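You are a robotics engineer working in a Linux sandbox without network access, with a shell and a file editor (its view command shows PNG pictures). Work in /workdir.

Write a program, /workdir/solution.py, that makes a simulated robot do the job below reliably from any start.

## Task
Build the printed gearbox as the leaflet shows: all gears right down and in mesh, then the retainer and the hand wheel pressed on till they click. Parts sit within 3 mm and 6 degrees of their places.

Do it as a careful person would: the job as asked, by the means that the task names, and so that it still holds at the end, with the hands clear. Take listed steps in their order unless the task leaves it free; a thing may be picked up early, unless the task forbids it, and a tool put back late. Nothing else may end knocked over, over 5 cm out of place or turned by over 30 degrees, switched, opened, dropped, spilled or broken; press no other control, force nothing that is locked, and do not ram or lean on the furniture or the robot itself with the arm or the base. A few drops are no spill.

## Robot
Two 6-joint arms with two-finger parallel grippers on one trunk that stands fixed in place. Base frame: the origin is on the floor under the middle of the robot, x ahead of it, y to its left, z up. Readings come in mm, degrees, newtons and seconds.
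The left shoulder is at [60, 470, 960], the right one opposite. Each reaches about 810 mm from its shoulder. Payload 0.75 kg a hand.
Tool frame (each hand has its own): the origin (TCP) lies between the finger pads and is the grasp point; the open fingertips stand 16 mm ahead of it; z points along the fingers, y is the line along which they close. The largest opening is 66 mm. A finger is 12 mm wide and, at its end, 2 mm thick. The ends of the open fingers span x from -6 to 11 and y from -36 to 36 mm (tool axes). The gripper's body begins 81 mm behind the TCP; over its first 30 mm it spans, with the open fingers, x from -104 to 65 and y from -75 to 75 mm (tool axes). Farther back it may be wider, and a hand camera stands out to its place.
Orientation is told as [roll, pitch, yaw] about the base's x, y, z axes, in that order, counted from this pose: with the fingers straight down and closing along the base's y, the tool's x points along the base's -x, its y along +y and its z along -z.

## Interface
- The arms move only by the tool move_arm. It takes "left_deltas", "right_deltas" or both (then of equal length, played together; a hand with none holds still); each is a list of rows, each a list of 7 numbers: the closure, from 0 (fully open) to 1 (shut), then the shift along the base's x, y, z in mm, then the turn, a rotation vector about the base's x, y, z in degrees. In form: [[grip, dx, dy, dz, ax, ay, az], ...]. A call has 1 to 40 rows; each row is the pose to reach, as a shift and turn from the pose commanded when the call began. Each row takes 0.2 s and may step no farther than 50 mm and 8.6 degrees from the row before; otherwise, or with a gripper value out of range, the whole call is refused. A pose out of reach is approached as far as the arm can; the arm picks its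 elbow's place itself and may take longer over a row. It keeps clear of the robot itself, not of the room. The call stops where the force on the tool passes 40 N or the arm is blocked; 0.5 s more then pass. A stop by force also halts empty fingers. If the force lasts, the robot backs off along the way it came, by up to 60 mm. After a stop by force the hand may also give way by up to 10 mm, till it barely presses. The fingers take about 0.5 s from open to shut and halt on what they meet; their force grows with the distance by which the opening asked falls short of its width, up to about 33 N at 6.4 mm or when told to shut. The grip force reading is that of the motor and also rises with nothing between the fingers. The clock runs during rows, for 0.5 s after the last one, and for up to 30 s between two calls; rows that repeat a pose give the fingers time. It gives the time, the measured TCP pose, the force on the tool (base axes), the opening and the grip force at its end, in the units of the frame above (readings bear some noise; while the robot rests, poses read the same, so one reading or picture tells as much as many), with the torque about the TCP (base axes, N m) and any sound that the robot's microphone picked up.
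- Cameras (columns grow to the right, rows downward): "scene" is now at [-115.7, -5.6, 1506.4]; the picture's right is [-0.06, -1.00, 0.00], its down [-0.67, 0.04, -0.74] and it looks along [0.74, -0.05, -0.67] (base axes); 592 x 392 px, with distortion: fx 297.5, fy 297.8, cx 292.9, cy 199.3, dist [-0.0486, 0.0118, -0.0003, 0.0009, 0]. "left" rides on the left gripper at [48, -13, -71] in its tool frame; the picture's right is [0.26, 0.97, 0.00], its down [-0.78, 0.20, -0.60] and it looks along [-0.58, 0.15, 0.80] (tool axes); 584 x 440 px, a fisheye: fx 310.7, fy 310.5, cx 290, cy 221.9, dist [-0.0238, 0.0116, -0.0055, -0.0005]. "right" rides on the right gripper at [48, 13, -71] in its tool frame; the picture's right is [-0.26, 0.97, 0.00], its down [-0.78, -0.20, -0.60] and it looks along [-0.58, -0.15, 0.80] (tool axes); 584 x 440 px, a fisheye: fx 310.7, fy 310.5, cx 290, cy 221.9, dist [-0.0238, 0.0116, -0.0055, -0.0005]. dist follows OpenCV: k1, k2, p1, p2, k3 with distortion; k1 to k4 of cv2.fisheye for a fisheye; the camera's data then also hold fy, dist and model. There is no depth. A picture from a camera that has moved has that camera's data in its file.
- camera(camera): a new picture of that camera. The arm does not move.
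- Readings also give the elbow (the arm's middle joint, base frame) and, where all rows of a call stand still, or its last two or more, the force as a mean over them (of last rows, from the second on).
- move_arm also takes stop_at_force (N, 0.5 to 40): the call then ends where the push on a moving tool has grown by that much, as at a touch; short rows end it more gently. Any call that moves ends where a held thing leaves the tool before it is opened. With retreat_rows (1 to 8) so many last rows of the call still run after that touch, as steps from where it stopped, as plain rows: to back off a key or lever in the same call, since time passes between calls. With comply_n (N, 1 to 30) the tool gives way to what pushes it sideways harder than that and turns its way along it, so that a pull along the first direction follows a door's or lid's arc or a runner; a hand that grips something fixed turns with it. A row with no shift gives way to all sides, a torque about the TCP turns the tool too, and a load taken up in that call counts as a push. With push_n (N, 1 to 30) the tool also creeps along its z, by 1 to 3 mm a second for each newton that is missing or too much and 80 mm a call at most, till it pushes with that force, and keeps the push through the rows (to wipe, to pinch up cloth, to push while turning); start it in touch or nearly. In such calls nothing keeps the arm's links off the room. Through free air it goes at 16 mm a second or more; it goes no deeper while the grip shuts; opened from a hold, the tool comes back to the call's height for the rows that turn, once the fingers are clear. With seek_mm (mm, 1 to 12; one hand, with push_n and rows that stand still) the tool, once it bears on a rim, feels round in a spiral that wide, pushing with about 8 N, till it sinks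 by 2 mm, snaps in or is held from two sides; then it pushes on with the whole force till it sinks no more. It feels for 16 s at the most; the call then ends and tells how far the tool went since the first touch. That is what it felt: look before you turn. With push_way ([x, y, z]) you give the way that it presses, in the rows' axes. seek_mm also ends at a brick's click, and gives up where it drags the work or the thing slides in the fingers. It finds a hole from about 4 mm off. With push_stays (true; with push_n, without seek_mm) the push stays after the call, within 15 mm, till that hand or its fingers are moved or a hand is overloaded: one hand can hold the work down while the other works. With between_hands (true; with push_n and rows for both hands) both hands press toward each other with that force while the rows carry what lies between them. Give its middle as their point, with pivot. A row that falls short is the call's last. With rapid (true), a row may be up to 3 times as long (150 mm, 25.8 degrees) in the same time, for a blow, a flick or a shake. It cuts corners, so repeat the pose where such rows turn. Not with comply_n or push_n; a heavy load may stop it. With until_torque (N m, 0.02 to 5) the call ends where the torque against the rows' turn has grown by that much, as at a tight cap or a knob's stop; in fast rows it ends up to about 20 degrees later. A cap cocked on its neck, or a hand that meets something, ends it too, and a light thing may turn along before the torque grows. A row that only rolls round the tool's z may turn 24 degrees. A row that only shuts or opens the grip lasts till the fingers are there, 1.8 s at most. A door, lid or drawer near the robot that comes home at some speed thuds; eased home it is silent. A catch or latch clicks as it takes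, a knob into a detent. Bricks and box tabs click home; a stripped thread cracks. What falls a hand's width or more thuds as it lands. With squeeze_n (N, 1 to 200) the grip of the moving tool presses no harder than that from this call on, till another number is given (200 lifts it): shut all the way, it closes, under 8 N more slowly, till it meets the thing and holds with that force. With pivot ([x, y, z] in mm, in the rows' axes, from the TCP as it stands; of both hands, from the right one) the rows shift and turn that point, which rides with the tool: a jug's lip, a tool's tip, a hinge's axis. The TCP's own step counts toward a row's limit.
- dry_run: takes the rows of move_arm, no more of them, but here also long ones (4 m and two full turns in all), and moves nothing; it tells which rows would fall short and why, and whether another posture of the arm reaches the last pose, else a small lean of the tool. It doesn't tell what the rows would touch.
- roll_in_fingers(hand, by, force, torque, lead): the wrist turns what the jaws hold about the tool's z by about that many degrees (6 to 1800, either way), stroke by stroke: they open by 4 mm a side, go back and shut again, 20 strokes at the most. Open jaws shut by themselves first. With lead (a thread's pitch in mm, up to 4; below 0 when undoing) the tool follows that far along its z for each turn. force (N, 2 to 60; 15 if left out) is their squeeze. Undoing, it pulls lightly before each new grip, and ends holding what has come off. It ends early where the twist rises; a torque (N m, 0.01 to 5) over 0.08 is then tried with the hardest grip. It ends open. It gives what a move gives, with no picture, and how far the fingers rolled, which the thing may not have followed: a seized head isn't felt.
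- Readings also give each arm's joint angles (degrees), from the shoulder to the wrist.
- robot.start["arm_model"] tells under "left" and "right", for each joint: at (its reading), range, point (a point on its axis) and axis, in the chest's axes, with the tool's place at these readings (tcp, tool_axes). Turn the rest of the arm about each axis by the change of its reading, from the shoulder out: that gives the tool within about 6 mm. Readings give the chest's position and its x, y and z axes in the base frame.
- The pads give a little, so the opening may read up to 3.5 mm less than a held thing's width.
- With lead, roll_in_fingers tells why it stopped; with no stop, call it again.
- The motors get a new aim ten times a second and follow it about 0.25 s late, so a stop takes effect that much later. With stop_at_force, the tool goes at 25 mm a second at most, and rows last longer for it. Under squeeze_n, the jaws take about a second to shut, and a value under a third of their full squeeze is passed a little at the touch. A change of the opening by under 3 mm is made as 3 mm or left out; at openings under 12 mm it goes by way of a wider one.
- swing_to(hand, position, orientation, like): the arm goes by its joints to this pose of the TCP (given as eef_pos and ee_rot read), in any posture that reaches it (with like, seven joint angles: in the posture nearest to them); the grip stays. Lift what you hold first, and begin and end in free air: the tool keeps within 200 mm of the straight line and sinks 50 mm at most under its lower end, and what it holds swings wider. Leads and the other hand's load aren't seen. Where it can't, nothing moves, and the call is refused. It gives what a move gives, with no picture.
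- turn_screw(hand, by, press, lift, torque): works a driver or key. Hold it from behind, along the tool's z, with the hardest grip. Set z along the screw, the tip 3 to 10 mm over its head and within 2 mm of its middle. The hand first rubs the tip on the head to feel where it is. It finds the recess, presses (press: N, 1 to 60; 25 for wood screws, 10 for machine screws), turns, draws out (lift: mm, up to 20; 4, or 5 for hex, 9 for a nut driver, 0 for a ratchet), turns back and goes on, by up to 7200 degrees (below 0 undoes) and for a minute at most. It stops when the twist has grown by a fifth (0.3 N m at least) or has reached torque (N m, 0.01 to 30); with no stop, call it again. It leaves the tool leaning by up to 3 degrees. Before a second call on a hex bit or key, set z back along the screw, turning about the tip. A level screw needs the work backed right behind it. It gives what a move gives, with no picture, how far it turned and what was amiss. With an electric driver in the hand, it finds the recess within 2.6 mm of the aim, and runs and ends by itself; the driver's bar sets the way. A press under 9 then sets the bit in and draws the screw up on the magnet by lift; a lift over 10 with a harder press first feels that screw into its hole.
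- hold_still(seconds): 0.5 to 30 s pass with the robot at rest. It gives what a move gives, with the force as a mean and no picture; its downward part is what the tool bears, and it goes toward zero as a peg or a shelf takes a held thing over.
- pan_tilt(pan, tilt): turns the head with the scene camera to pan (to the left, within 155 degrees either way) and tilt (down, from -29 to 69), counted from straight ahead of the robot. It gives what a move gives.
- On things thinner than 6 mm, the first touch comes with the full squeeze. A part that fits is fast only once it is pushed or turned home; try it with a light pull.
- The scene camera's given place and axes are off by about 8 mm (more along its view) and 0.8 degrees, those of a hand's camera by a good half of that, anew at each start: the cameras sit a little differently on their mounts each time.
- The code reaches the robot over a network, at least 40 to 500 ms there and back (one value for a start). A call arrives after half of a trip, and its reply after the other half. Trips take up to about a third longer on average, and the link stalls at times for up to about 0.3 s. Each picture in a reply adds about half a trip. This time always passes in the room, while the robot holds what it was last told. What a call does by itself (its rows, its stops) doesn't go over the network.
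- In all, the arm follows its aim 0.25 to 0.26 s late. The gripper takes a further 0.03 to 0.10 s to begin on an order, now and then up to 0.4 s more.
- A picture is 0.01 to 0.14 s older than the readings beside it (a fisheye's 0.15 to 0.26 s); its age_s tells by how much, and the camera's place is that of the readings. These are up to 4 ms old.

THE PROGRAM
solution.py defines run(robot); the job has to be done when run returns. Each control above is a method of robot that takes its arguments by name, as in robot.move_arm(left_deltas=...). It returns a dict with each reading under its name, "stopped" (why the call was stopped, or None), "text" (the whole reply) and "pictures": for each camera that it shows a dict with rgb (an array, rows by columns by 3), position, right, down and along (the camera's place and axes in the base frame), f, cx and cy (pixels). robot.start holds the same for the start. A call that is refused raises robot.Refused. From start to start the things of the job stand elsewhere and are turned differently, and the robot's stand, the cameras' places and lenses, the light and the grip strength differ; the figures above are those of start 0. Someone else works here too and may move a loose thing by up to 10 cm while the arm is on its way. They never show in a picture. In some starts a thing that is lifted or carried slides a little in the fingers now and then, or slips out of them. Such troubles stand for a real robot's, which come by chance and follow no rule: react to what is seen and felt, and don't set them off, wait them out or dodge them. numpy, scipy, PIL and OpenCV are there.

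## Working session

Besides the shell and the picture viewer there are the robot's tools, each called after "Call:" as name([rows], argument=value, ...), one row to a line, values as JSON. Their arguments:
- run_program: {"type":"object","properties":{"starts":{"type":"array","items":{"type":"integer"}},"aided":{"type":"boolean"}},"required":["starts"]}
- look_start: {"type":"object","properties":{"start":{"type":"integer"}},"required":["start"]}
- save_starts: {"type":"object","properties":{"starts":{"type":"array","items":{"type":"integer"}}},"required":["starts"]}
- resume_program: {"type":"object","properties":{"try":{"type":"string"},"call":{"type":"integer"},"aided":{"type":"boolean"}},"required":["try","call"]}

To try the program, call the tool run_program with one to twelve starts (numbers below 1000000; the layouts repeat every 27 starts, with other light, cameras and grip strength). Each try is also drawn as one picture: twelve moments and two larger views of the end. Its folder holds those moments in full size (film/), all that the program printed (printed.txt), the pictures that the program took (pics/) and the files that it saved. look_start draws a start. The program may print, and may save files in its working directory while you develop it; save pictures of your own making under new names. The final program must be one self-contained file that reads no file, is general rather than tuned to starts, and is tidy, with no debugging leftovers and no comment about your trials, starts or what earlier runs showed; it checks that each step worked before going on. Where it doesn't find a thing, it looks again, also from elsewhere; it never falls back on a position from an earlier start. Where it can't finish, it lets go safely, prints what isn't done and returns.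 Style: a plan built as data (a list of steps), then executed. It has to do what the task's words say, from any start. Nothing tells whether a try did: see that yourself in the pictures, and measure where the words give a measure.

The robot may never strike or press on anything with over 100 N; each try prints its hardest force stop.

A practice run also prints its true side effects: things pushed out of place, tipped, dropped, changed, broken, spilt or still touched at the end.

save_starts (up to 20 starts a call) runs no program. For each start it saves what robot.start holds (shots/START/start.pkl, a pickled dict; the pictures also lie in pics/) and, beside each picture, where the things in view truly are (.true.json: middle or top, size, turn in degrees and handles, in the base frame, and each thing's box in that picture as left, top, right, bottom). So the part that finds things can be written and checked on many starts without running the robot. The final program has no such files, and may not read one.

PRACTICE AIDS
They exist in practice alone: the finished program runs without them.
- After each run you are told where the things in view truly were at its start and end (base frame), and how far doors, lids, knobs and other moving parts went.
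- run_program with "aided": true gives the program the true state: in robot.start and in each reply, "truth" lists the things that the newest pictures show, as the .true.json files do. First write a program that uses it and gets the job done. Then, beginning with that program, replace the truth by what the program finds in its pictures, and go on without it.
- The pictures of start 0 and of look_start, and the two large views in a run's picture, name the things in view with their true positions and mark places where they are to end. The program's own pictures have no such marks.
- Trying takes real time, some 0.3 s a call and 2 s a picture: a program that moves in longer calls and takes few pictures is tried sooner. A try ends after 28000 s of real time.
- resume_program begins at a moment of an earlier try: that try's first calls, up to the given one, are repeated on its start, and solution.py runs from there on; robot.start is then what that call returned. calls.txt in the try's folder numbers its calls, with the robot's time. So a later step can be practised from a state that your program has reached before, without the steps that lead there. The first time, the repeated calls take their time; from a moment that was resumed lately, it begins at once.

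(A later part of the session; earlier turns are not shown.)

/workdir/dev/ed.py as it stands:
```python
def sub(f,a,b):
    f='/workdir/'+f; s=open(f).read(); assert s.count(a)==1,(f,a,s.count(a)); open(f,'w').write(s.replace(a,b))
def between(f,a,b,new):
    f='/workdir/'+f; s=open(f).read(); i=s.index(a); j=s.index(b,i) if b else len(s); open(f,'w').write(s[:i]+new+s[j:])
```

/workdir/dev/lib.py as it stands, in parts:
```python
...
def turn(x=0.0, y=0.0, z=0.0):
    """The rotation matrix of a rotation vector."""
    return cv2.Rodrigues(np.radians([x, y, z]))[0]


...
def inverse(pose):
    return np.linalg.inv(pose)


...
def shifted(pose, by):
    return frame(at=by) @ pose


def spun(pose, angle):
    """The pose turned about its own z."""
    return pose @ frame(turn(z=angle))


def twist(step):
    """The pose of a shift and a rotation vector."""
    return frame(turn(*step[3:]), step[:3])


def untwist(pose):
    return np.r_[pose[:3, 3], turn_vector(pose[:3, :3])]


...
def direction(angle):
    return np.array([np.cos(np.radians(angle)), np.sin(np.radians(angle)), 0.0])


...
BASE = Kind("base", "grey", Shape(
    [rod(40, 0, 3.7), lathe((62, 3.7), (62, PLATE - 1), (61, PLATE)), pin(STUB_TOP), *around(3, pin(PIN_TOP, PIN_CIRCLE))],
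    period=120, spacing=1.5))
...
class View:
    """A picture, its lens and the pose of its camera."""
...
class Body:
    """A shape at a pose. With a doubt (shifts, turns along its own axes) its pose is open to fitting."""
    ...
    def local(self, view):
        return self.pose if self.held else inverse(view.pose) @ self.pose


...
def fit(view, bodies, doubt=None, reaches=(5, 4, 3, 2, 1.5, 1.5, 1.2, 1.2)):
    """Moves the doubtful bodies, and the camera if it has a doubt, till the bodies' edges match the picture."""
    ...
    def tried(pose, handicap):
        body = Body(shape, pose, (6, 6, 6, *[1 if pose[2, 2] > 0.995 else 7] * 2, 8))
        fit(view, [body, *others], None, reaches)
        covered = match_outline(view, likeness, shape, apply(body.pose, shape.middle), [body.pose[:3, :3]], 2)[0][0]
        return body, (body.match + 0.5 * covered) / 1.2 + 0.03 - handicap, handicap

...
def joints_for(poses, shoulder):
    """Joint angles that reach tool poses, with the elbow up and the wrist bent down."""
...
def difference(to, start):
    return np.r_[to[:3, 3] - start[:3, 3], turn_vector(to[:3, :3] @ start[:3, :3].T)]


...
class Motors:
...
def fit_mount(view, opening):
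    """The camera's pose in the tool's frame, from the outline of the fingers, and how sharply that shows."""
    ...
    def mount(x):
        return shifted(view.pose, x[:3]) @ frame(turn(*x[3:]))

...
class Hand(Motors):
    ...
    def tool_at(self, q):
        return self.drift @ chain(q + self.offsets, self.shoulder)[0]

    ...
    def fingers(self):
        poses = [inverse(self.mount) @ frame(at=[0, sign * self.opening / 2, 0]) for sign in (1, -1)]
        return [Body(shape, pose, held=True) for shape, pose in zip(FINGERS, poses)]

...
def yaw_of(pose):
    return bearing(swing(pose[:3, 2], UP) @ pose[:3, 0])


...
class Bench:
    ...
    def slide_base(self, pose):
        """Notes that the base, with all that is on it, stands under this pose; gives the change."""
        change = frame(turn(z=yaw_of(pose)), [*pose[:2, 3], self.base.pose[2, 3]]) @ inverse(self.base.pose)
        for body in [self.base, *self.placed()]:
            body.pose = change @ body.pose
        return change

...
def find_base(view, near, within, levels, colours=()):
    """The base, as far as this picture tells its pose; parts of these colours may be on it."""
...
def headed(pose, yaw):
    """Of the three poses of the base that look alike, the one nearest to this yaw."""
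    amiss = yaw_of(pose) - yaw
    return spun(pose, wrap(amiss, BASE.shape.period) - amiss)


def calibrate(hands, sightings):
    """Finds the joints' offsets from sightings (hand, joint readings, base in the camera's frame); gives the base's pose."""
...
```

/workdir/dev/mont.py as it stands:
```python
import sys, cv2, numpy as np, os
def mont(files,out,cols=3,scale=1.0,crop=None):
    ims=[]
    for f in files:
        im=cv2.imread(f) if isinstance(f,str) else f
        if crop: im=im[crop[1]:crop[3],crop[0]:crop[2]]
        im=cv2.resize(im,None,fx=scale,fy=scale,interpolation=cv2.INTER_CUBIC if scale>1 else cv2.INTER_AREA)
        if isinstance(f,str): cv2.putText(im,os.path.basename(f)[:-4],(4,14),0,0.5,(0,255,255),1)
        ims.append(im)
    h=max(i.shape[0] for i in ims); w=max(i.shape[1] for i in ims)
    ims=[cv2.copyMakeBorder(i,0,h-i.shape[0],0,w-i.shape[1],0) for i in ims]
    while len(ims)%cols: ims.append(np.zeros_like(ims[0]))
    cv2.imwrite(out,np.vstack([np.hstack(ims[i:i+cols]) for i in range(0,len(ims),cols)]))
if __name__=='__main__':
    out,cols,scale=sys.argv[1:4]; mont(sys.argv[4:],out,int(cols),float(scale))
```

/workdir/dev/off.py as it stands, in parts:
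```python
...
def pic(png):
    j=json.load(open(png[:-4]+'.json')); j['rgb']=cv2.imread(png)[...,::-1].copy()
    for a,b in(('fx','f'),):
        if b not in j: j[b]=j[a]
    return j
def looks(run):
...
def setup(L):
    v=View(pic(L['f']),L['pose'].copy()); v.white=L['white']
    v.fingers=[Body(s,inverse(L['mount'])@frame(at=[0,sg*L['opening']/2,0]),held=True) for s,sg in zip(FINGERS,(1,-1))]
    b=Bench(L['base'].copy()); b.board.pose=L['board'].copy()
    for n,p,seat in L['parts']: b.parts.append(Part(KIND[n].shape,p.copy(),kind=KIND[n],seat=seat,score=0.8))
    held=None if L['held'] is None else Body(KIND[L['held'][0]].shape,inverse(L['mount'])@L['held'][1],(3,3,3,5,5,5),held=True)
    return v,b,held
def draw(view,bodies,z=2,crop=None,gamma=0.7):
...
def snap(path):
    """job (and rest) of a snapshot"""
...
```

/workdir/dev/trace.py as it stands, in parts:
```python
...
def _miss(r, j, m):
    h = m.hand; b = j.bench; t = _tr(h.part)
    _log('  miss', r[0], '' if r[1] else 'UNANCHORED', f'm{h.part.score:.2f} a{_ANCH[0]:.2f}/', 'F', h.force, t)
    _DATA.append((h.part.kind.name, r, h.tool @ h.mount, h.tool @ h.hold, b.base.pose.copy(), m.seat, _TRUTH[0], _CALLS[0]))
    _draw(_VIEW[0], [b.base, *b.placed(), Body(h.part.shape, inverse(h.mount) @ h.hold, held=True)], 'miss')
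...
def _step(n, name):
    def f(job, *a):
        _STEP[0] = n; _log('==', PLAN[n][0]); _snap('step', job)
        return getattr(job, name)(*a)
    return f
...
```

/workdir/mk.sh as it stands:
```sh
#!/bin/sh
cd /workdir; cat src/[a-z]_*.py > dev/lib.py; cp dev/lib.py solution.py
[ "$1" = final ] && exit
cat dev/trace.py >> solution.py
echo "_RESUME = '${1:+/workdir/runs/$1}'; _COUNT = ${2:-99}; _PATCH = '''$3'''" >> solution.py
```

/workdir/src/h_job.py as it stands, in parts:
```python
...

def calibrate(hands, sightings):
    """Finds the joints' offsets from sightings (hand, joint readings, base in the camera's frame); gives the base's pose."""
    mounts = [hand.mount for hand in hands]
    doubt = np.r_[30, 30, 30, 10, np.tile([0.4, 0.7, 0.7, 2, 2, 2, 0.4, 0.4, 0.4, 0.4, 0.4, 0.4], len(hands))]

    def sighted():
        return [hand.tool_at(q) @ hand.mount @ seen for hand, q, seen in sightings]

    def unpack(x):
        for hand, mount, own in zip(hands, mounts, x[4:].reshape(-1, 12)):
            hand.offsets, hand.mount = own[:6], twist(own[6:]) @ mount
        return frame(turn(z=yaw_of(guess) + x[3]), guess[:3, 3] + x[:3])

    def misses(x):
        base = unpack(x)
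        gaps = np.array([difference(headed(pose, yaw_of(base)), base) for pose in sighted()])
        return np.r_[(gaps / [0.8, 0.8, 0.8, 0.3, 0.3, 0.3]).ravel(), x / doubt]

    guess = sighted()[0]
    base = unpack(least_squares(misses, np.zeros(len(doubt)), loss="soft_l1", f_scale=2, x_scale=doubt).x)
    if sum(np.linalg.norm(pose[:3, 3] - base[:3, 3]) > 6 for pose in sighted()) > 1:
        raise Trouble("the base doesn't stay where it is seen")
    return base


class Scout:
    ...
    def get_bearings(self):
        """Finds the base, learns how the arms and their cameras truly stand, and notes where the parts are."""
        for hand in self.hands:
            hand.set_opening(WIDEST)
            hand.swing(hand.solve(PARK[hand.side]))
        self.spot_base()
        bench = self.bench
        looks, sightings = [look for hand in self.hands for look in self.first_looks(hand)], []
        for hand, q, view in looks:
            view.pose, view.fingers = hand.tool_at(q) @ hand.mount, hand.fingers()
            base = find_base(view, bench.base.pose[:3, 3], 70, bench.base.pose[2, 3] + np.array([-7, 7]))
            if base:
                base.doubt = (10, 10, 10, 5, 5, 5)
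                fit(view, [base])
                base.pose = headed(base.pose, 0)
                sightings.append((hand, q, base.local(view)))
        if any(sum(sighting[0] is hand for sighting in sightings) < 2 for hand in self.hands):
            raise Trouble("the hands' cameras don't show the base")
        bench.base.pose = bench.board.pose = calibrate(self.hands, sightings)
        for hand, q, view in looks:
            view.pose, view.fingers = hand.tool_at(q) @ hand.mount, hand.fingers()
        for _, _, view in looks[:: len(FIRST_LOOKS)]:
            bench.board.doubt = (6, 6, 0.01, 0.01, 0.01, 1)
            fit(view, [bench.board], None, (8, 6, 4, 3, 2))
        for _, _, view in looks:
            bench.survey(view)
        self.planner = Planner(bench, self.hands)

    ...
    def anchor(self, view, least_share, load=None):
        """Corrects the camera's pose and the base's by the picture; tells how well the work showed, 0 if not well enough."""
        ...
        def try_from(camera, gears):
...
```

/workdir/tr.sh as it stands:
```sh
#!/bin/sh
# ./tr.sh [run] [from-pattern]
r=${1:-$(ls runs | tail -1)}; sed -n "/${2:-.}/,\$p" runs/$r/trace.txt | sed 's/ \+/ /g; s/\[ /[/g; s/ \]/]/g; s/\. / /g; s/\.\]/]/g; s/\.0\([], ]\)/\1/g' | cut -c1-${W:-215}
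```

```bash
cd /workdir; W=200 ./tr.sh 034_start116 | head -64; for d in runs/034* runs/030*; do grep -h "s\] base" $d/trace.txt | sed 's/ \+/ /g' | cut -d']' -f2- | cut -c1-190; done
```

```text
[0 0+0s] == find the base and the parts
[25 138+52s] base [551 -59.7 740.9] -3.68 board [547.1 -59.4 740.9] left [0.1 0.9 0.1 -2.3 0.6 -5] [48.9 -15.1 -68.6] right [-0.1 0.8 0.5 1.1 0.4 3.6] [39.6 10.8 -60.1]
[25 138+52s] sun ge [478.2 152 740.9] tilt 1 yaw 10 s0.66 d337
[25 138+52s] planet [617.4 -167.7 740.9] tilt 1 yaw 1 s0.86 d215
[25 138+52s] planet [456.7 -248 740.9] tilt 0 yaw 13 s0.83 d280
[25 138+52s] planet [407.3 -160.7 735.9] tilt 23 yaw -7 s0.50 d214
[25 138+52s] ring g [596.1 151.7 741.6] tilt 1 yaw 0 s0.85 d271
[25 138+52s] retain [574.6 -260 741.2] tilt 1 yaw 17 s0.89 d255
[25 138+52s] hand w [432 93.8 740.9] tilt 0 yaw 6 s0.80 d291
[27 140+75s] examined planet [407.3 -160.7 735.9] tilt 23 yaw -7 s0.50 dinf -> planet [412.1 -165.5 739] tilt 24 yaw -7 s0.84 d145
[27 140+75s] == sun gear onto the centre pin
[27 140+75s] plan left sun ge [478.2 152 740.9] tilt 1 yaw 10 s0.65 d337 cost 1.2 pick hd -5 ln 45 open 34 -> home [551 -60] hd -45 ln 45 drop 0 q [62 45 26]
[30 144+85s] looked -> sun ge [464.3 140.2 741.3] tilt 0 yaw 15 s0.92 d156
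[30 144+85s] plan left sun ge [464.3 140.2 741.3] tilt 0 yaw 15 s0.92 d156 cost 1.2 pick hd -10 ln 45 open 34 -> home [551 -60] hd -45 ln 45 drop 0 q [62 45 26]
[33 144+92s] follow True m0.60 [461 137.1 740.4] 1
[35 144+97s] follow True m0.59 [459.4 138 739.9] 1
[37 145+99s] follow True m0.60 [459.6 137.7 739.8] 1
[40 145+111s] held sun gear m0.60 open 10.4 change [0.8 -0.4 0.8 0.2 -0.2 -0.2] tip [6.8 -2.9 43]
[40 145+111s] put cost 0.6 home [551 -60] hd -44 ln 45 drop 0 q [62 45 27]
[42 146+122s] miss [5.1 10.7 28 1.3 -2.1 0] m0.65 a1.48/ F [-2.7 1.5 1.3] TRUE [8 8 67] t2 y-114 base [555 -60 -90]
[44 146+128s] miss [1.2 -0.2 19.8 -0.2 -0.1 -0.1] m0.63 a1.39/ F [-6 6.8 0.4] TRUE [4 -2 59] t2 y-114 base [555 -60 -90]
[48 146+138s] lower False [1.9 0.6 5.3]
[49 146+139s] miss [-0.9 -0.8 13.6 0.2 0.3 0.1] m0.63 a1.35/ F [0.2 -1.2 -0.5] TRUE [2 -2 53] t3 y-114 base [555 -60 -90]
[51 147+143s] miss [0.1 -0.5 17.3 0.1 -0.2 0.1] m0.62 a1.28/ F [5.9 -6.8 -1.4] TRUE [3 -2 57] t2 y-114 base [555 -60 -90]
[56 147+166s] lower False [1.1 1.5 -1 5.2]
[57 147+168s] miss [2.2 -2.4 14.6 -0.5 -0.7 -0.3] m0.62 a1.27/ F [0.9 -1 -0.6] TRUE [4 -3 54] t1 y-114 base [555 -60 -90]
[59 148+171s] miss [0.3 0.8 17.1 -0 -0 0.2] m0.64 a1.36/ F [6.7 -5.3 -2.4] TRUE [3 0 56] t2 y-114 base [555 -60 -90]
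[63 148+183s] lower False [0.8 1.4 4.8]
[64 148+185s] miss [0.7 -0.4 14.7 -0.4 -0.3 0.1] m0.62 a1.30/ F [-0.8 -0.8 -0.7] TRUE [3 -2 54] t2 y-114 base [555 -60 -90]
[66 148+188s] miss [1.3 -1.2 20.1 0 -0.2 0.1] m0.60 a1.32/ F [-0.4 0.4 -2.8] TRUE [4 -2 60] t2 y-114 base [555 -60 -90]
[68 149+192s] miss [1.1 -1.5 18.3 -0.1 0.1 0.1] m0.61 a1.25/ F [5.6 -8 -2.6] TRUE [3 -2 58] t2 y-114 base [555 -60 -90]
[70 149+196s] miss [1.1 -0.3 16.6 -0 0 -0] m0.64 a1.32/ F [3.4 -3.9 -2.6] TRUE [3 -1 56] t2 y-114 base [555 -60 -90]
[73 149+205s] lower False [-1.6 5.5]
[74 149+207s] miss [0.3 -1.7 13 0.3 0.4 -0.2] m0.61 a1.32/ F [0.7 -0.2 -0.2] TRUE [2 -2 53] t2 y-114 base [555 -60 -90]
[76 149+213s] miss [-0.7 1 17.4 0 0.4 -0.1] m0.63 a1.48/ F [4.8 -4.7 -3] TRUE [0 1 57] t1 y-114 base [555 -60 -90]
[80 149+228s] lower True [1.6 1.1 4.5 1.8]
[81 150+230s] miss [-0.3 0.4 7.6 0.4 0.6 0.2] m0.60 a1.49/ F [-0.7 0.5 1.8] TRUE [0 0 47] t2 y-114 base [555 -60 -90]
[84 150+245s] lower False [1.5 5.1]
[85 150+247s] miss [0.3 -0.3 -0.1 0.2 -0.1 0.1] m0.59 a1.49/ F [2 -1.6 0.1] TRUE [0 0 39] t1 y-116 base [555 -61 -90]
[90 152+259s] inspect PLACED sun gear a1.61/ m0.68/ [-0 -0 -0] TRUE [0 0 39] t0 y-116 base [555 -61 -90]
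[90 152+259s] == first planet gear onto a tall pin
[93 154+269s] examined planet [419.2 -180.9 736.8] tilt 24 yaw -1 s1.00 dinf -> planet [412.9 -165.1 739.5] tilt 24 yaw -7 s0.88 d148
[93 162+269s] plan right planet [462.7 -256.2 741.6] tilt 1 yaw 14 s0.90 d180 cost 1.4 pick hd -26 ln 40 open 38 -> home [578 -62] hd 5 ln 40 drop 0 q [56 60 38]
[95 166+280s] looked -> planet [464.7 -252.7 740.4] tilt 1 yaw 15 s0.90 d144
[95 168+280s] plan right planet [464.7 -252.7 740.4] tilt 1 yaw 15 s0.90 d144 cost 1.1 pick hd -25 ln 35 open 38 -> home [578 -62] hd 5 ln 35 drop 0 q [58 54 43]
[98 168+290s] follow False m0.05 [465.3 -256.7 741.1] 1
[99 168+292s] TROUBLE in take the planet gear is not between the fingers
[99 168+292s] RECOVER [('left', 66.1, None), ('right', 38.1, None)]
[99 168+292s] SEARCH [465.2 -256.8 740.9]
[102 179+299s] plan right planet [630 -171.7 741] tilt 1 yaw 2 s0.77 d342 cost 1.4 pick hd -8 ln 40 open 38 -> home [578 -62] hd 5 ln 40 drop 0 q [56 60 38]
[104 182+310s] looked -> planet [621.9 -161.8 738.7] tilt 1 yaw 1 s0.85 d145
[104 184+310s] plan right planet [621.9 -161.8 738.7] tilt 1 yaw 1 s0.85 d145 cost 1.1 pick hd -9 ln 35 open 38 -> home [578 -62] hd 5 ln 35 drop 0 q [58 54 43]
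[107 184+318s] follow True m0.54 [621 -160.7 738.4] 1
[109 184+321s] follow True m0.48 [620.4 -161.2 738.8] 1
[112 184+332s] held planet gear m0.52 open 14.6 change [-2.2 0.6 -0.6 -0.4 0.1 -0.4] tip [4.3 -1.1 19.8]
[112 185+332s] put cost 1.3 home [578 -62] hd 3 ln 35 drop 0 q [59 52 45]
[114 185+340s] miss [-0 -7.8 47.1 -0.9 0.2 0.4] m0.52 a1.48/ F [-0.2 -0.5 0.9] TRUE [29 -4 70] t1 y-45 base [555 -61 -90]
[116 185+344s] miss [1.9 0.6 39.1 0.1 -0.5 0] m0.51 a1.47/ F [-4.6 -4.4 0.2] TRUE [31 4 62] t1 y-45 base [555 -61 -90]
[118 185+348s] miss [-1.1 -0.8 35.1 -0.4 0.3 -0.2] m0.50 a1.42/ F [-3.5 -4.3 0.4] TRUE [28 2 58] t2 y-45 base [555 -61 -90]
[121 185+357s] lower False [0.9 5.3]
[122 186+359s] miss [0.6 0.9 33 0 -0.1 0.6] m0.51 a1.47/ F [-3.3 -2.8 -0.3] TRUE [30 4 56] t1 y-44 base [555 -61 -90]
[124 186+362s] miss [0.1 0 33.6 0 -0 0.1] m0.51 a1.50/ F [5.2 4.8 -3.3] TRUE [29 2 57] t1 y-45 base [555 -61 -90]
[128 186+376s] lower False [0.5 3.5 7.4]
[129 186+380s] miss [1.9 1.8 32.4 -0.1 -0.6 0.5] m0.51 a1.49/ F [-3.6 -3.5 -1] TRUE [31 4 56] t1 y-45 base [555 -61 -90]
 base [555.6 -6.1 748.1] 0.21 board [549.9 -5.6 748.1] left [0.3 0.1 0.2 0.3 0.1 0.6] [ 56.3 -10.7 -74.7] right [ 0.1 -0. 0.2 1.3 -1.8 -3.3] [ 46.1 13. -67.2]
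 base [549.2 -58.8 747.2] 0.73 board [544.1 -58. 747.2] left [ 0.2 0.3 0.1 -0.3 2.1 -1.8] [ 43.5 -11.7 -66.5] right [-0.3 0.3 0.2 1.4 0.9 3.6] [ 47. 5.9 -74.7]
 base [558.4 -62.2 750.4] -0.78 board [552.2 -61.4 750.4] left [-0.7 0.3 -0.4 1.2 -1.8 1.7] [ 45.4 -11.8 -67.7] right [-0.7 -0.1 -0.1 1.1 -0.2 -0.7] [ 50.4 13.6 -77.9]
 base [555.8 -56.9 750.5] -0.09 board [550.2 -55.9 750.5] left [-0.4 0.4 -0.7 1.7 0.7 1.2] [ 55.2 -12.9 -79.4] right [ 0.1 -0.2 -0.1 1.2 -1. -3.5] [ 41.7 7. -62.8]
 base [553.1 -66.1 746.8] 0.18 board [547. -64.3 746.8] left [-0.7 0.1 0.2 0. -1.6 0.8] [ 47.3 -13.5 -75.5] right [ 0.5 0.4 -0. -2.9 1. -1.2] [ 41.8 13.8 -71.3]
 base [551. -59.7 740.9] -3.68 board [547.1 -59.4 740.9] left [ 0.1 0.9 0.1 -2.3 0.6 -5. ] [ 48.9 -15.1 -68.6] right [-0.1 0.8 0.5 1.1 0.4 3.6] [ 39.6 10.8 -60.1]
 base [551.3 -58.8 749.5] -0.1 board [545.3 -57.5 749.5] left [ 0.4 -0.1 0.1 -0.5 0.7 3. ] [ 46.6 -13.9 -71.7] right [-0. -0.1 0.2 1.1 0.2 -2.9] [ 49.7 15.2 -72.5]
 base [554.1 -63.3 747.2] -0.09 board [548. -62. 747.2] left [ 1. 0.1 0. -3.4 -0.2 1.8] [ 47. -10.3 -75.9] right [ 0.6 -0. 0.4 -1.9 -0.6 -3.6] [ 40. 11.9 -68. ]
 base [554.7 39.8 746.2] -0.06 board [548.8 40.5 746.2] left [ 0.8 0.1 0.3 -2.3 -0.3 -2. ] [ 48.3 -12.7 -70.4] right [-0.3 0.2 0.3 1. -0.4 -0.3] [ 49.8 13. -75.7]
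 base [550.3 -61.7 746.5] -0.24 board [545. -60.7 746.5] left [ 0.5 0. 0.2 -1.8 0.7 -2.7] [ 53.3 -15. -80.7] right [-0.1 0.2 0.4 0. 0.8 -5.5] [ 58.8 13.2 -74.8]
 base [550.7 -59.5 748.8] 0.3 board [545. -57.8 748.8] left [ 0.4 0.2 -0.7 -0.9 2.3 -2.4] [ 45.4 -7.6 -72.4] right [ 0.9 -0. 0.3 -1.7 -0.2 -0.8] [ 51.8 11.1 -74.4]
 base [555. -65.8 748.4] -1.16 board [550. -65.6 748.4] left [-0.8 0.2 -0.2 0.2 -1.9 0.7] [ 46.8 -12.9 -65.5] right [-0.6 0.3 -0.2 0.1 1.5 3.5] [ 47.4 14.5 -68.1]
 base [551. -58.9 748.1] 0.42 board [545. -57.3 748.1] left [ 0.4 0.2 -0.5 -0.8 2.2 -2.5] [ 48.6 -15.2 -73.5] right [ 0.9 0.1 0.3 -1.7 -0.2 -1. ] [ 46.8 16.9 -69.6]
 base [553.3 -65.2 746.2] -0.09 board [547.4 -64.2 746.2] left [-0.8 -0. 0.5 0.2 -2.3 1.3] [ 46.1 -14.5 -66.9] right [-0.7 0.4 -0.2 0.3 1.5 2.3] [ 44.9 13.6 -71.1]
 base [551.2 36.5 747.9] -0.21 board [545.8 37.7 747.9] left [ 0.1 0.3 -0.1 -1.3 0.3 1.3] [ 48.1 -11.8 -64.1] right [ 0.7 0.2 0.4 -2.7 0.7 -2.8] [ 55.7 23.5 -73.2]
 base [552. -58.6 749.1] 0.14 board [546.3 -57.1 749.1] left [-0.9 0.3 -0.1 2.8 0.5 -0.3] [ 48.8 -11.6 -78.5] right [ 1.6 0.4 -0.3 -3.6 0.1 -0. ] [ 49.8 13.5 -76.5]
 base [556.5 -53.9 747.3] 0.99 board [550.6 -52.6 747.3] left [-0.3 0.3 -0.1 2.3 0.8 -0.3] [ 52. -10.7 -72.2] right [ 1. 0.2 0.1 -0.8 -2.7 1.6] [ 50.5 15.5 -76.8]
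 base [555.5 -57.6 746.5] 0.52 board [549.5 -57. 746.5] left [ 0.8 0. 0.4 -1.6 0.1 -2.4] [ 48.9 -10.7 -66.8] right [ 0. 0. 0.5 1.2 -1.9 -1.1] [ 46.3 18.9 -76.9]
 base [550.8 40.6 748. ] -0.38 board [545.3 40.8 748. ] left [-1.2 0.4 -0. 3.1 0.4 -3.2] [ 47.8 -9. -67.8] right [-0.2 0.1 0. 0.8 0.9 0.5] [ 47.5 15.4 -75.6]
 base [550.3 -59.5 746.2] 0.52 board [544.3 -58.4 746.2] left [ 0. 0.1 0.1 -0.2 1.4 4.2] [ 52. -9.4 -67.8] right [ 0.5 0.3 0.2 -0.9 0.2 -1.6] [ 51. 14.8 -72.4]
 base [556.8 -5.4 750.2] 0.22 board [550.4 -4.6 750.2] left [-0.8 0.2 -0.4 2.9 0.2 -0.1] [ 55.5 -16.7 -77.5] right [ 0.3 0.1 -0.4 0.6 -1.2 3.9] [ 39.5 16.2 -65.9]
 base [555.8 41.3 748.9] -0.12 board [549.9 41.8 748.9] left [ 0.7 -0.1 0.2 -1.5 -0.2 -2.7] [ 44.1 -16.5 -70.5] right [-0.2 -0. -0.2 1.5 -0.4 0.2] [ 40.9 7.8 -65.6]
 base [555.9 -62.6 749.1] 0.39 board [549.5 -60.8 749.1] left [ 0.2 0.5 -1.1 -1.6 -0.7 0.9] [ 44.9 -21.3 -64.7] right [-0. -0. 0.5 -0.9 -0.7 -2.3] [ 42.1 13.8 -63.1]
 base [554.1 -56.9 749.9] 0.34 board [548. -56.2 749.9] left [-0. 0.1 -0.5 0.4 1.1 2.5] [ 45.8 -8.5 -69.3] right [-0.5 -0.1 0.1 2.1 -0.6 1.6] [ 49. 15.3 -70.6]
```

View /workdir/runs/034_start116/ov_247_miss.jpg

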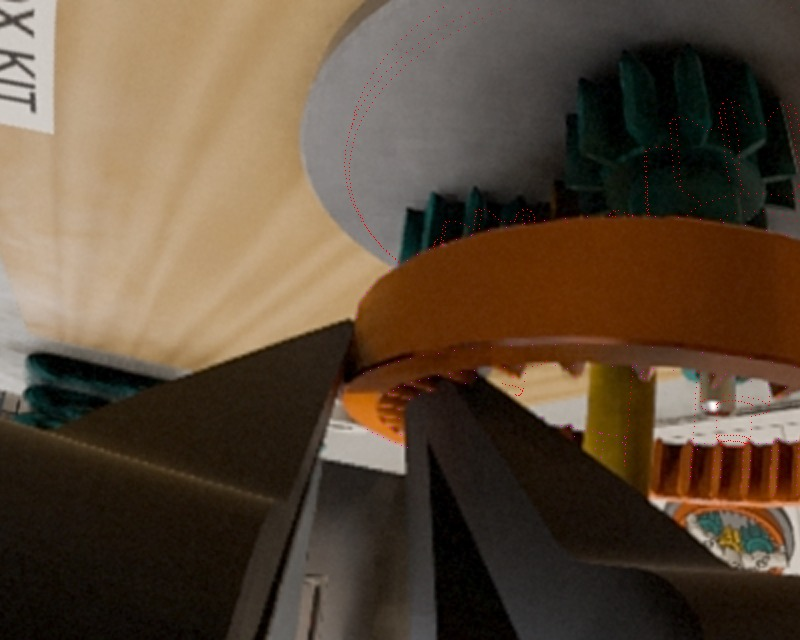

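```bash
cd /workdir; cat > dev/t_cal.py <<'E'
import sys; sys.path.insert(0,'/workdir/dev')
from off import *
def sightings_of(run,show=None):
    Ls=looks(run); calls=sorted(Ls)
    first=min(int(os.path.basename(f).split('_')[1]) for f in glob.glob(f'/workdir/runs/{run}/snap_*_step.pkl') if '000' not in f)
    job,=snap(f'{run}/snap_{first:03d}_step.pkl'); hands={h.side:h for h in job.hands}
    cs=calls[1:9]; out=[]; ims=[]
    for h in job.hands: h.offsets=np.zeros(6); h.drift=np.eye(4)
    for side,h in hands.items():
        own=[c for c in cs if Ls[c]['side']==side]; m0=Ls[own[0]]['mount']; ms=[]; vs=[]
        for c in own:
            L=Ls[c]; v=View(pic(L['f']),m0.copy()); v.white=L['white']; ms.append(fit_mount(v,L['opening'])); vs.append((c,v,joints_for(L['pose']@inverse(m0),h.shoulder)))
        if show: print(side,[(untwist(inverse(m0)@m).round(1).tolist(),round(s,2)) for m,s in ms])
        good=[untwist(inverse(m0)@m) for m,s in ms if s>0.85*max(s for _,s in ms)]
        h.mount=m0@twist(np.median(good,axis=0)); h.opening=Ls[own[0]]['opening']
        for c,v,q in vs:
            v.pose,v.fingers=h.tool_at(q)@h.mount,h.fingers(); near=Ls[c]['base'][:3,3]
            base=find_base(v,near,70,near[2]+np.array([-7,7]))
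            if base:
                base.doubt=(10,10,10,5,5,5); fit(v,[base]); base.pose=headed(base.pose,0); out.append((h,q,base.local(v)))
                if show: print(c,side,'near',near,'->',untwist(base.pose),f'm{base.match:.2f}'); ims.append(draw(v,[base],1))
            elif show: print(c,side,'near',near,'none'); ims.append(draw(v,[],1))
    if show: mont(ims,show,4,0.8)
    return job.hands,out
if __name__=='__main__':
    hands,s=sightings_of(sys.argv[1],'/workdir/v/cal.png')
    b=calibrate(hands,s); print(untwist(b))
    for h,q,seen in s: print(h.side,difference(headed(h.tool_at(q)@h.mount@seen,0),b))
    print([(h.offsets,h.mount[:3,3]) for h in hands])
E
python3 dev/t_cal.py 034_start116
```

```text
left [([0.8, -0.7, -0.1, 0.3, 0.2, -0.1], 0.98), ([0.8, -0.8, -0.1, 0.3, 0.2, -0.1], 0.96), ([0.7, -0.7, -0.1, 0.3, 0.2, -0.1], 0.97), ([0.7, -0.7, -0.1, 0.3, 0.2, -0.1], 0.95)]
10 left near [552.15 -58.51 762.75] -> [558.38 -64.07 754.64   0.97  -2.41 -18.8 ] m0.57
12 left near [552.15 -58.51 762.75] -> [553.22 -72.56 757.58   0.64  -2.5   -2.66] m0.65
14 left near [552.15 -58.51 762.75] -> [558.02 -55.5  752.96   1.98  -0.21  -9.31] m0.45
16 left near [552.15 -58.51 762.75] -> [551.06 -68.2  754.16   0.78  -2.95 -19.38] m0.50
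right [([-1.0, 1.0, 12.1, 0.4, 0.1, -0.1], 0.95), ([-1.1, 0.9, 12.0, 0.3, 0.1, -0.0], 0.97), ([-1.1, 0.9, 12.0, 0.3, 0.1, -0.0], 0.96), ([-1.0, 0.9, 12.1, 0.4, 0.1, -0.0], 0.98)]
19 right near [552.15 -58.51 762.75] -> [560.3  -55.19 754.53  -0.12  -2.19   0.98] m0.66
21 right near [552.15 -58.51 762.75] -> [556.31 -51.14 755.16   0.69  -1.63 -10.14] m0.48
23 right near [552.15 -58.51 762.75] -> [557.77 -57.87 751.06  -0.22  -2.14   1.11] m0.65
25 right near [552.15 -58.51 762.75] -> [556.49 -53.73 754.87  -0.09  -2.14   1.59] m0.63
[551.05 -59.74 740.86   0.     0.    -3.68]
left [ 2.71  1.84 -0.12 -0.15 -0.07 -9.14]
left [-5.15 -0.38 -1.3  -0.15 -0.34  7.37]
left [ 0.39  0.44  3.26  0.47  2.51 -0.2 ]
left [-0.23 -0.73 -0.3  -1.13 -0.01 -9.14]
right [ 1.69 -1.5   0.15 -0.16 -0.21  0.64]
right [ -2.58   0.12  -0.21   0.75   0.04 -10.75]
right [ 0.63  0.46 -0.53  0.28  0.53  0.68]
right [-0.41 -0.07  0.57  0.48  0.27  0.96]
[(array([ 0.09,  0.86,  0.15, -2.29,  0.61, -4.96]), array([ 48.91, -15.07, -68.56])), (array([-0.14,  0.77,  0.45,  1.14,  0.35,  3.6 ]), array([ 39.64,  10.78, -60.06]))]
```

View /workdir/v/cal.png

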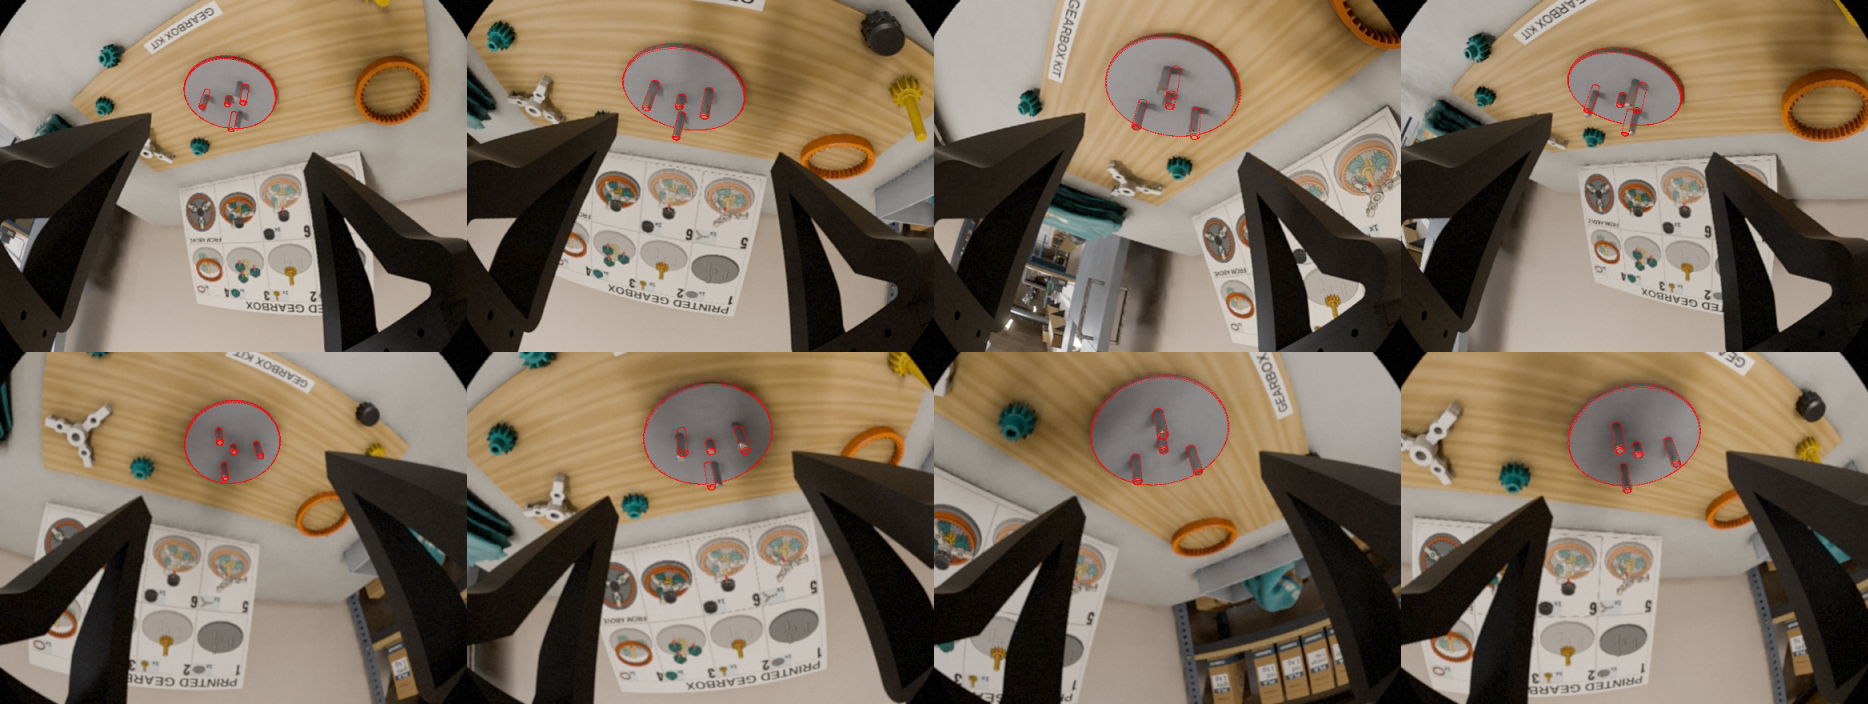

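```bash
cd /workdir; python3 - <<'E'
import sys; sys.path.insert(0,'dev')
from ed import *
H='src/h_job.py'
sub(H,'''                base.doubt = (10, 10, 10, 5, 5, 5)
                fit(view, [base])
                base.pose = headed(base.pose, 0)
                sightings.append((hand, q, base.local(view)))
''','''                sightings.append((hand, q, measure_base(view, base.pose)))
''')
sub(H,'def calibrate(','''def measure_base(view, pose):
    """The bare base's pose in the camera's frame: fitted by its rim, and then by its pins at every turn."""

    def fitted(start):
        body = Body(BASE.shape, start, (10, 10, 10, 5, 5, 5))
        fit(view, [body])
        return body

    pose = fitted(pose).pose
    best = max((fitted(spun(pose, spin)) for spin in range(0, BASE.shape.period, 8)), key=lambda body: body.match)
    return inverse(view.pose) @ headed(fitted(best.pose).pose, 0)


def calibrate(''')
sub(H,'''    def misses(x):
        base = unpack(x)
        gaps = np.array([difference(headed(pose, yaw_of(base)), base) for pose in sighted()])
        return np.r_[(gaps / [0.8, 0.8, 0.8, 0.3, 0.3, 0.3]).ravel(), x / doubt]
''','''    def gaps(base):
        return np.array([difference(headed(pose, yaw_of(base)), base) for pose in sighted()])

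    def misses(x):
        return np.r_[(gaps(unpack(x)) / [0.8, 0.8, 0.8, 0.3, 0.3, 0.3]).ravel(), x / doubt]
''')
sub(H,"    if sum(np.linalg.norm(pose[:3, 3] - base[:3, 3]) > 6 for pose in sighted()) > 1:","    if (np.linalg.norm(gaps(base), axis=1) > 6).sum() > 1:")
sub('dev/t_cal.py',"base.doubt=(10,10,10,5,5,5); fit(v,[base]); base.pose=headed(base.pose,0); out.append((h,q,base.local(v)))","base.pose=v.pose@measure_base(v,base.pose); out.append((h,q,base.local(v)))")
E
./mk.sh; cat > dev/t_cal2.py <<'E'
from t_cal import *
for run in sys.argv[1:]:
    run=os.path.basename(run); hands,s=sightings_of(run)
    old=[l for l in open(f'/workdir/runs/{run}/trace.txt') if 's] base' in l][0].split('base')[1].split('board')[0]
    try: b=calibrate(hands,s)
    except Trouble as e: print(run,e); continue
    g=np.array([difference(headed(h.tool_at(q)@h.mount@seen,0),b) for h,q,seen in s])
    print(run[-8:],len(s),'old',' '.join(old.split()),'new',untwist(b)[[0,1,2,5]].round(1),'res',np.abs(g).max(0).round(1),flush=True)
E
cd dev; timeout 570 python3 t_cal2.py ../runs/034* > /tmp/a.txt & cd /workdir/dev; timeout 570 python3 t_cal2.py ../runs/030* > /tmp/b.txt; wait; cat /tmp/a.txt /tmp/b.txt
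```

```text
start111 8 old [555.6 -6.1 748.1] 0.21 new [555.7  -6.  748.4   0.2] res [0.3 0.3 0.3 0.2 0.2 0.3]
start112 8 old [549.2 -58.8 747.2] 0.73 new [548.8 -58.7 747.7   0.3] res [0.2 0.4 0.4 0.2 0.1 0.1]
start113 8 old [558.4 -62.2 750.4] -0.78 new [558.3 -62.1 748.3  -0.6] res [0.3 0.3 0.4 0.2 0.2 0.1]
start114 8 old [555.8 -56.9 750.5] -0.09 new [555.6 -56.7 748.8   0. ] res [0.6 0.4 0.4 0.1 0.2 0.2]
start115 8 old [553.1 -66.1 746.8] 0.18 new [553.9 -66.5 748.8  -0.5] res [0.2 0.5 0.3 0.2 0.2 0.2]
start116 8 old [551. -59.7 740.9] -3.68 new [549.1 -60.6 747.1  -0.1] res [0.3 0.5 0.4 0.4 0.4 0.3]
start117 8 old [551.3 -58.8 749.5] -0.1 new [551.2 -58.7 748.9  -0.1] res [0.3 0.5 0.5 0.2 0.2 0.2]
start118 8 old [554.1 -63.3 747.2] -0.09 new [554.2 -63.3 747.6  -0.1] res [0.3 0.4 0.3 0.1 0.2 0.1]
start120 8 old [554.7 39.8 746.2] -0.06 new [555.   40.2 748.2   0.1] res [0.5 0.7 0.6 0.1 0.2 0.3]
start126 8 old [550.3 -61.7 746.5] -0.24 new [550.4 -62.  747.8  -0.1] res [0.2 0.6 0.4 0.1 0.1 0.4]
start127 8 old [550.7 -59.5 748.8] 0.3 new [550.6 -59.6 749.4   0.2] res [0.5 0.4 0.3 0.1 0.3 0.2]
start128 8 old [555. -65.8 748.4] -1.16 new [554.7 -66.1 748.6  -0.7] res [0.6 0.6 0.3 0.1 0.2 0.2]
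start100 8 old [551. -58.9 748.1] 0.42 new [551.  -59.  748.4   0.4] res [0.4 0.3 0.4 0.2 0.3 0.2]
start101 8 old [553.3 -65.2 746.2] -0.09 new [554.4 -65.8 748.4  -0.7] res [0.6 0.5 0.2 0.1 0.3 0.2]
start102 8 old [551.2 36.5 747.9] -0.21 new [551.3  36.4 748.7  -0.1] res [0.3 0.6 0.5 0.2 0.1 0.3]
start103 8 old [552. -58.6 749.1] 0.14 new [551.9 -58.5 749.1   0. ] res [0.4 0.4 0.4 0.3 0.2 0.2]
start104 8 old [556.5 -53.9 747.3] 0.99 new [556.8 -54.1 748.7   0.7] res [0.4 0.5 0.3 0.3 0.1 0.3]
start105 8 old [555.5 -57.6 746.5] 0.52 new [555.8 -57.7 748.3   0.4] res [0.3 0.4 0.2 0.2 0.1 0.1]
start106 8 old [550.8 40.6 748. ] -0.38 new [550.8  40.8 748.3  -0.4] res [0.5 0.5 0.3 0.2 0.2 0.3]
start107 8 old [550.3 -59.5 746.2] 0.52 new [550.6 -59.6 748.3   0.4] res [0.4 0.3 0.3 0.2 0.2 0.1]
start108 8 old [556.8 -5.4 750.2] 0.22 new [556.8  -5.2 750.1   0.3] res [0.4 0.3 0.4 0.1 0.1 0.3]
start109 8 old [555.8 41.3 748.9] -0.12 new [555.9  41.3 749.   -0.1] res [0.5 0.4 0.4 0.2 0.2 0.4]
_start11 8 old [555.9 -62.6 749.1] 0.39 new [556.4 -62.9 749.7   0.1] res [1.9 1.5 0.3 1.7 1.3 0.4]
start110 8 old [554.1 -56.9 749.9] 0.34 new [554.  -56.9 748.6   0.5] res [0.3 0.6 0.2 0.1 0.2 0.2]
```

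```bash
cd /workdir; python3 - <<'E'
import sys; sys.path.insert(0,'dev')
from ed import *
H='src/h_job.py'
between(H,"        guesses = [(np.zeros(3), a) for a in (0, 10, -10)]","        match, view.pose, turned = tried[0]","""        def attempt(guesses):
            for shift, gear_turn in guesses:
                gears = [spun(pose, gear_turn * part.kind.gearing) for part, pose in zip(placed, poses[1:])]
                try_from(shifted(guess, shift), gears)
            return tried[0][0]

        if attempt([(0, 0)]) < 0.56 and attempt([(0, 10), (0, -10)]) < 0.44:
            for radius in (7, 14) if load else (7,):
                attempt([(radius * direction(a), 0) for a in np.linspace(0, 360, radius - 1, endpoint=False)])
                for _ in range(2):
                    try_from(*tried[0][1:])
                if tried[0][0] > 0.44:
                    break
""")
E
./mk.sh; cat > dev/t_anchor.py <<'E'
import sys; sys.path.insert(0,'/workdir/dev')
from off import *
rng=np.random.default_rng(0)
def one(L,d,seed=None):
    v,b,held=setup(L); s=object.__new__(Scout); s.bench=b
    fit(v,[held],None,(4,3,2,1.5,1.2))
    if d is None:
        t=b.base.pose.copy(); r=s.anchor(v,0.4,held); return f'{r:.2f}({np.linalg.norm(b.base.pose[:3,3]-t[:3,3]):.0f})'
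    cam=v.pose.copy(); s.anchor(v,0.4,held); true=b.base.pose.copy()
    b.slide_base(shifted(true,d*direction(rng.uniform(0,360))))
    r=s.anchor(v,0.4,held)
    return f"{r:.2f}*{np.linalg.norm(b.base.pose[:3,3]-true[:3,3]):.0f}" if r else '  -   '
if sys.argv[1]=='116':
    Ls=looks('034_start116'); print([one(Ls[c],None) for c in (247,253,259,265,271,306,312,318,324,330)])
for run in sys.argv[2:]:
    Ls=looks(run); calls=sorted(int(os.path.basename(f).split('_')[1]) for f in glob.glob(f'/workdir/runs/{run}/ov_*_miss.jpg'))
    for c in calls[::4]: print(c,Ls[c]['held'][0][:4],*[one(Ls[c],d) for d in (6,12,18,30,50)],flush=True)
E
timeout 560 python3 dev/t_anchor.py 116 034_start112 > /tmp/a.txt & timeout 560 python3 dev/t_anchor.py x 030_start11 034_start114 > /tmp/b.txt; wait; cat /tmp/a.txt /tmp/b.txt
```

```text
['1.20(9)', '0.00(0)', '0.00(0)', '0.00(0)', '0.00(0)', '1.19(10)', '0.00(0)', '0.00(0)', '1.21(10)', '0.00(0)']
38 sun  1.58*0 1.58*0 1.58*0   -      -   
54 sun  1.47*0 1.47*0 1.47*0   -      -   
82 plan 1.59*0 1.57*0 1.60*0 1.61*0   -   
116 plan 1.29*0 1.33*0 1.33*0   -      -   
131 plan 1.24*0 1.24*0 1.24*0   -      -   
163 plan 1.42*0 1.44*0 1.43*0 1.43*0   -   
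196 ring 1.12*0 1.12*0   -      -      -   
225 reta 1.32*0 1.33*0   -      -      -   
259 hand 1.33*0 1.33*0 1.33*0   -      -   
39 sun  1.19*0 1.19*0 1.18*0   -      -   
70 plan 1.43*0 1.44*0 1.44*0   -      -   
101 plan 1.25*0 1.25*0 1.25*0   -      -   
118 plan 1.11*0 1.11*0 1.09*0   -      -   
150 plan 1.11*0 1.11*0 1.11*0   -      -   
207 ring 1.00*0 1.06*1 1.02*1   -      -   
240 reta 1.21*0 1.20*0 1.20*0   -      -   
277 hand 1.28*0 1.28*0   -      -      -   
41 sun  1.30*0 1.30*0 1.30*0   -      -   
69 plan 1.51*0 1.51*0 1.51*0   -      -   
84 plan 1.29*0 1.29*0 1.29*0   -      -   
116 plan 1.11*0 1.11*0 1.11*0   -      -   
149 plan 1.32*0 1.32*0 1.32*0   -      -   
178 ring 1.10*0 1.09*0 1.08*0   -      -   
211 reta 1.22*0 1.22*0   -      -      -   
248 hand 1.31*0 1.31*0 1.31*0   -      -   
```

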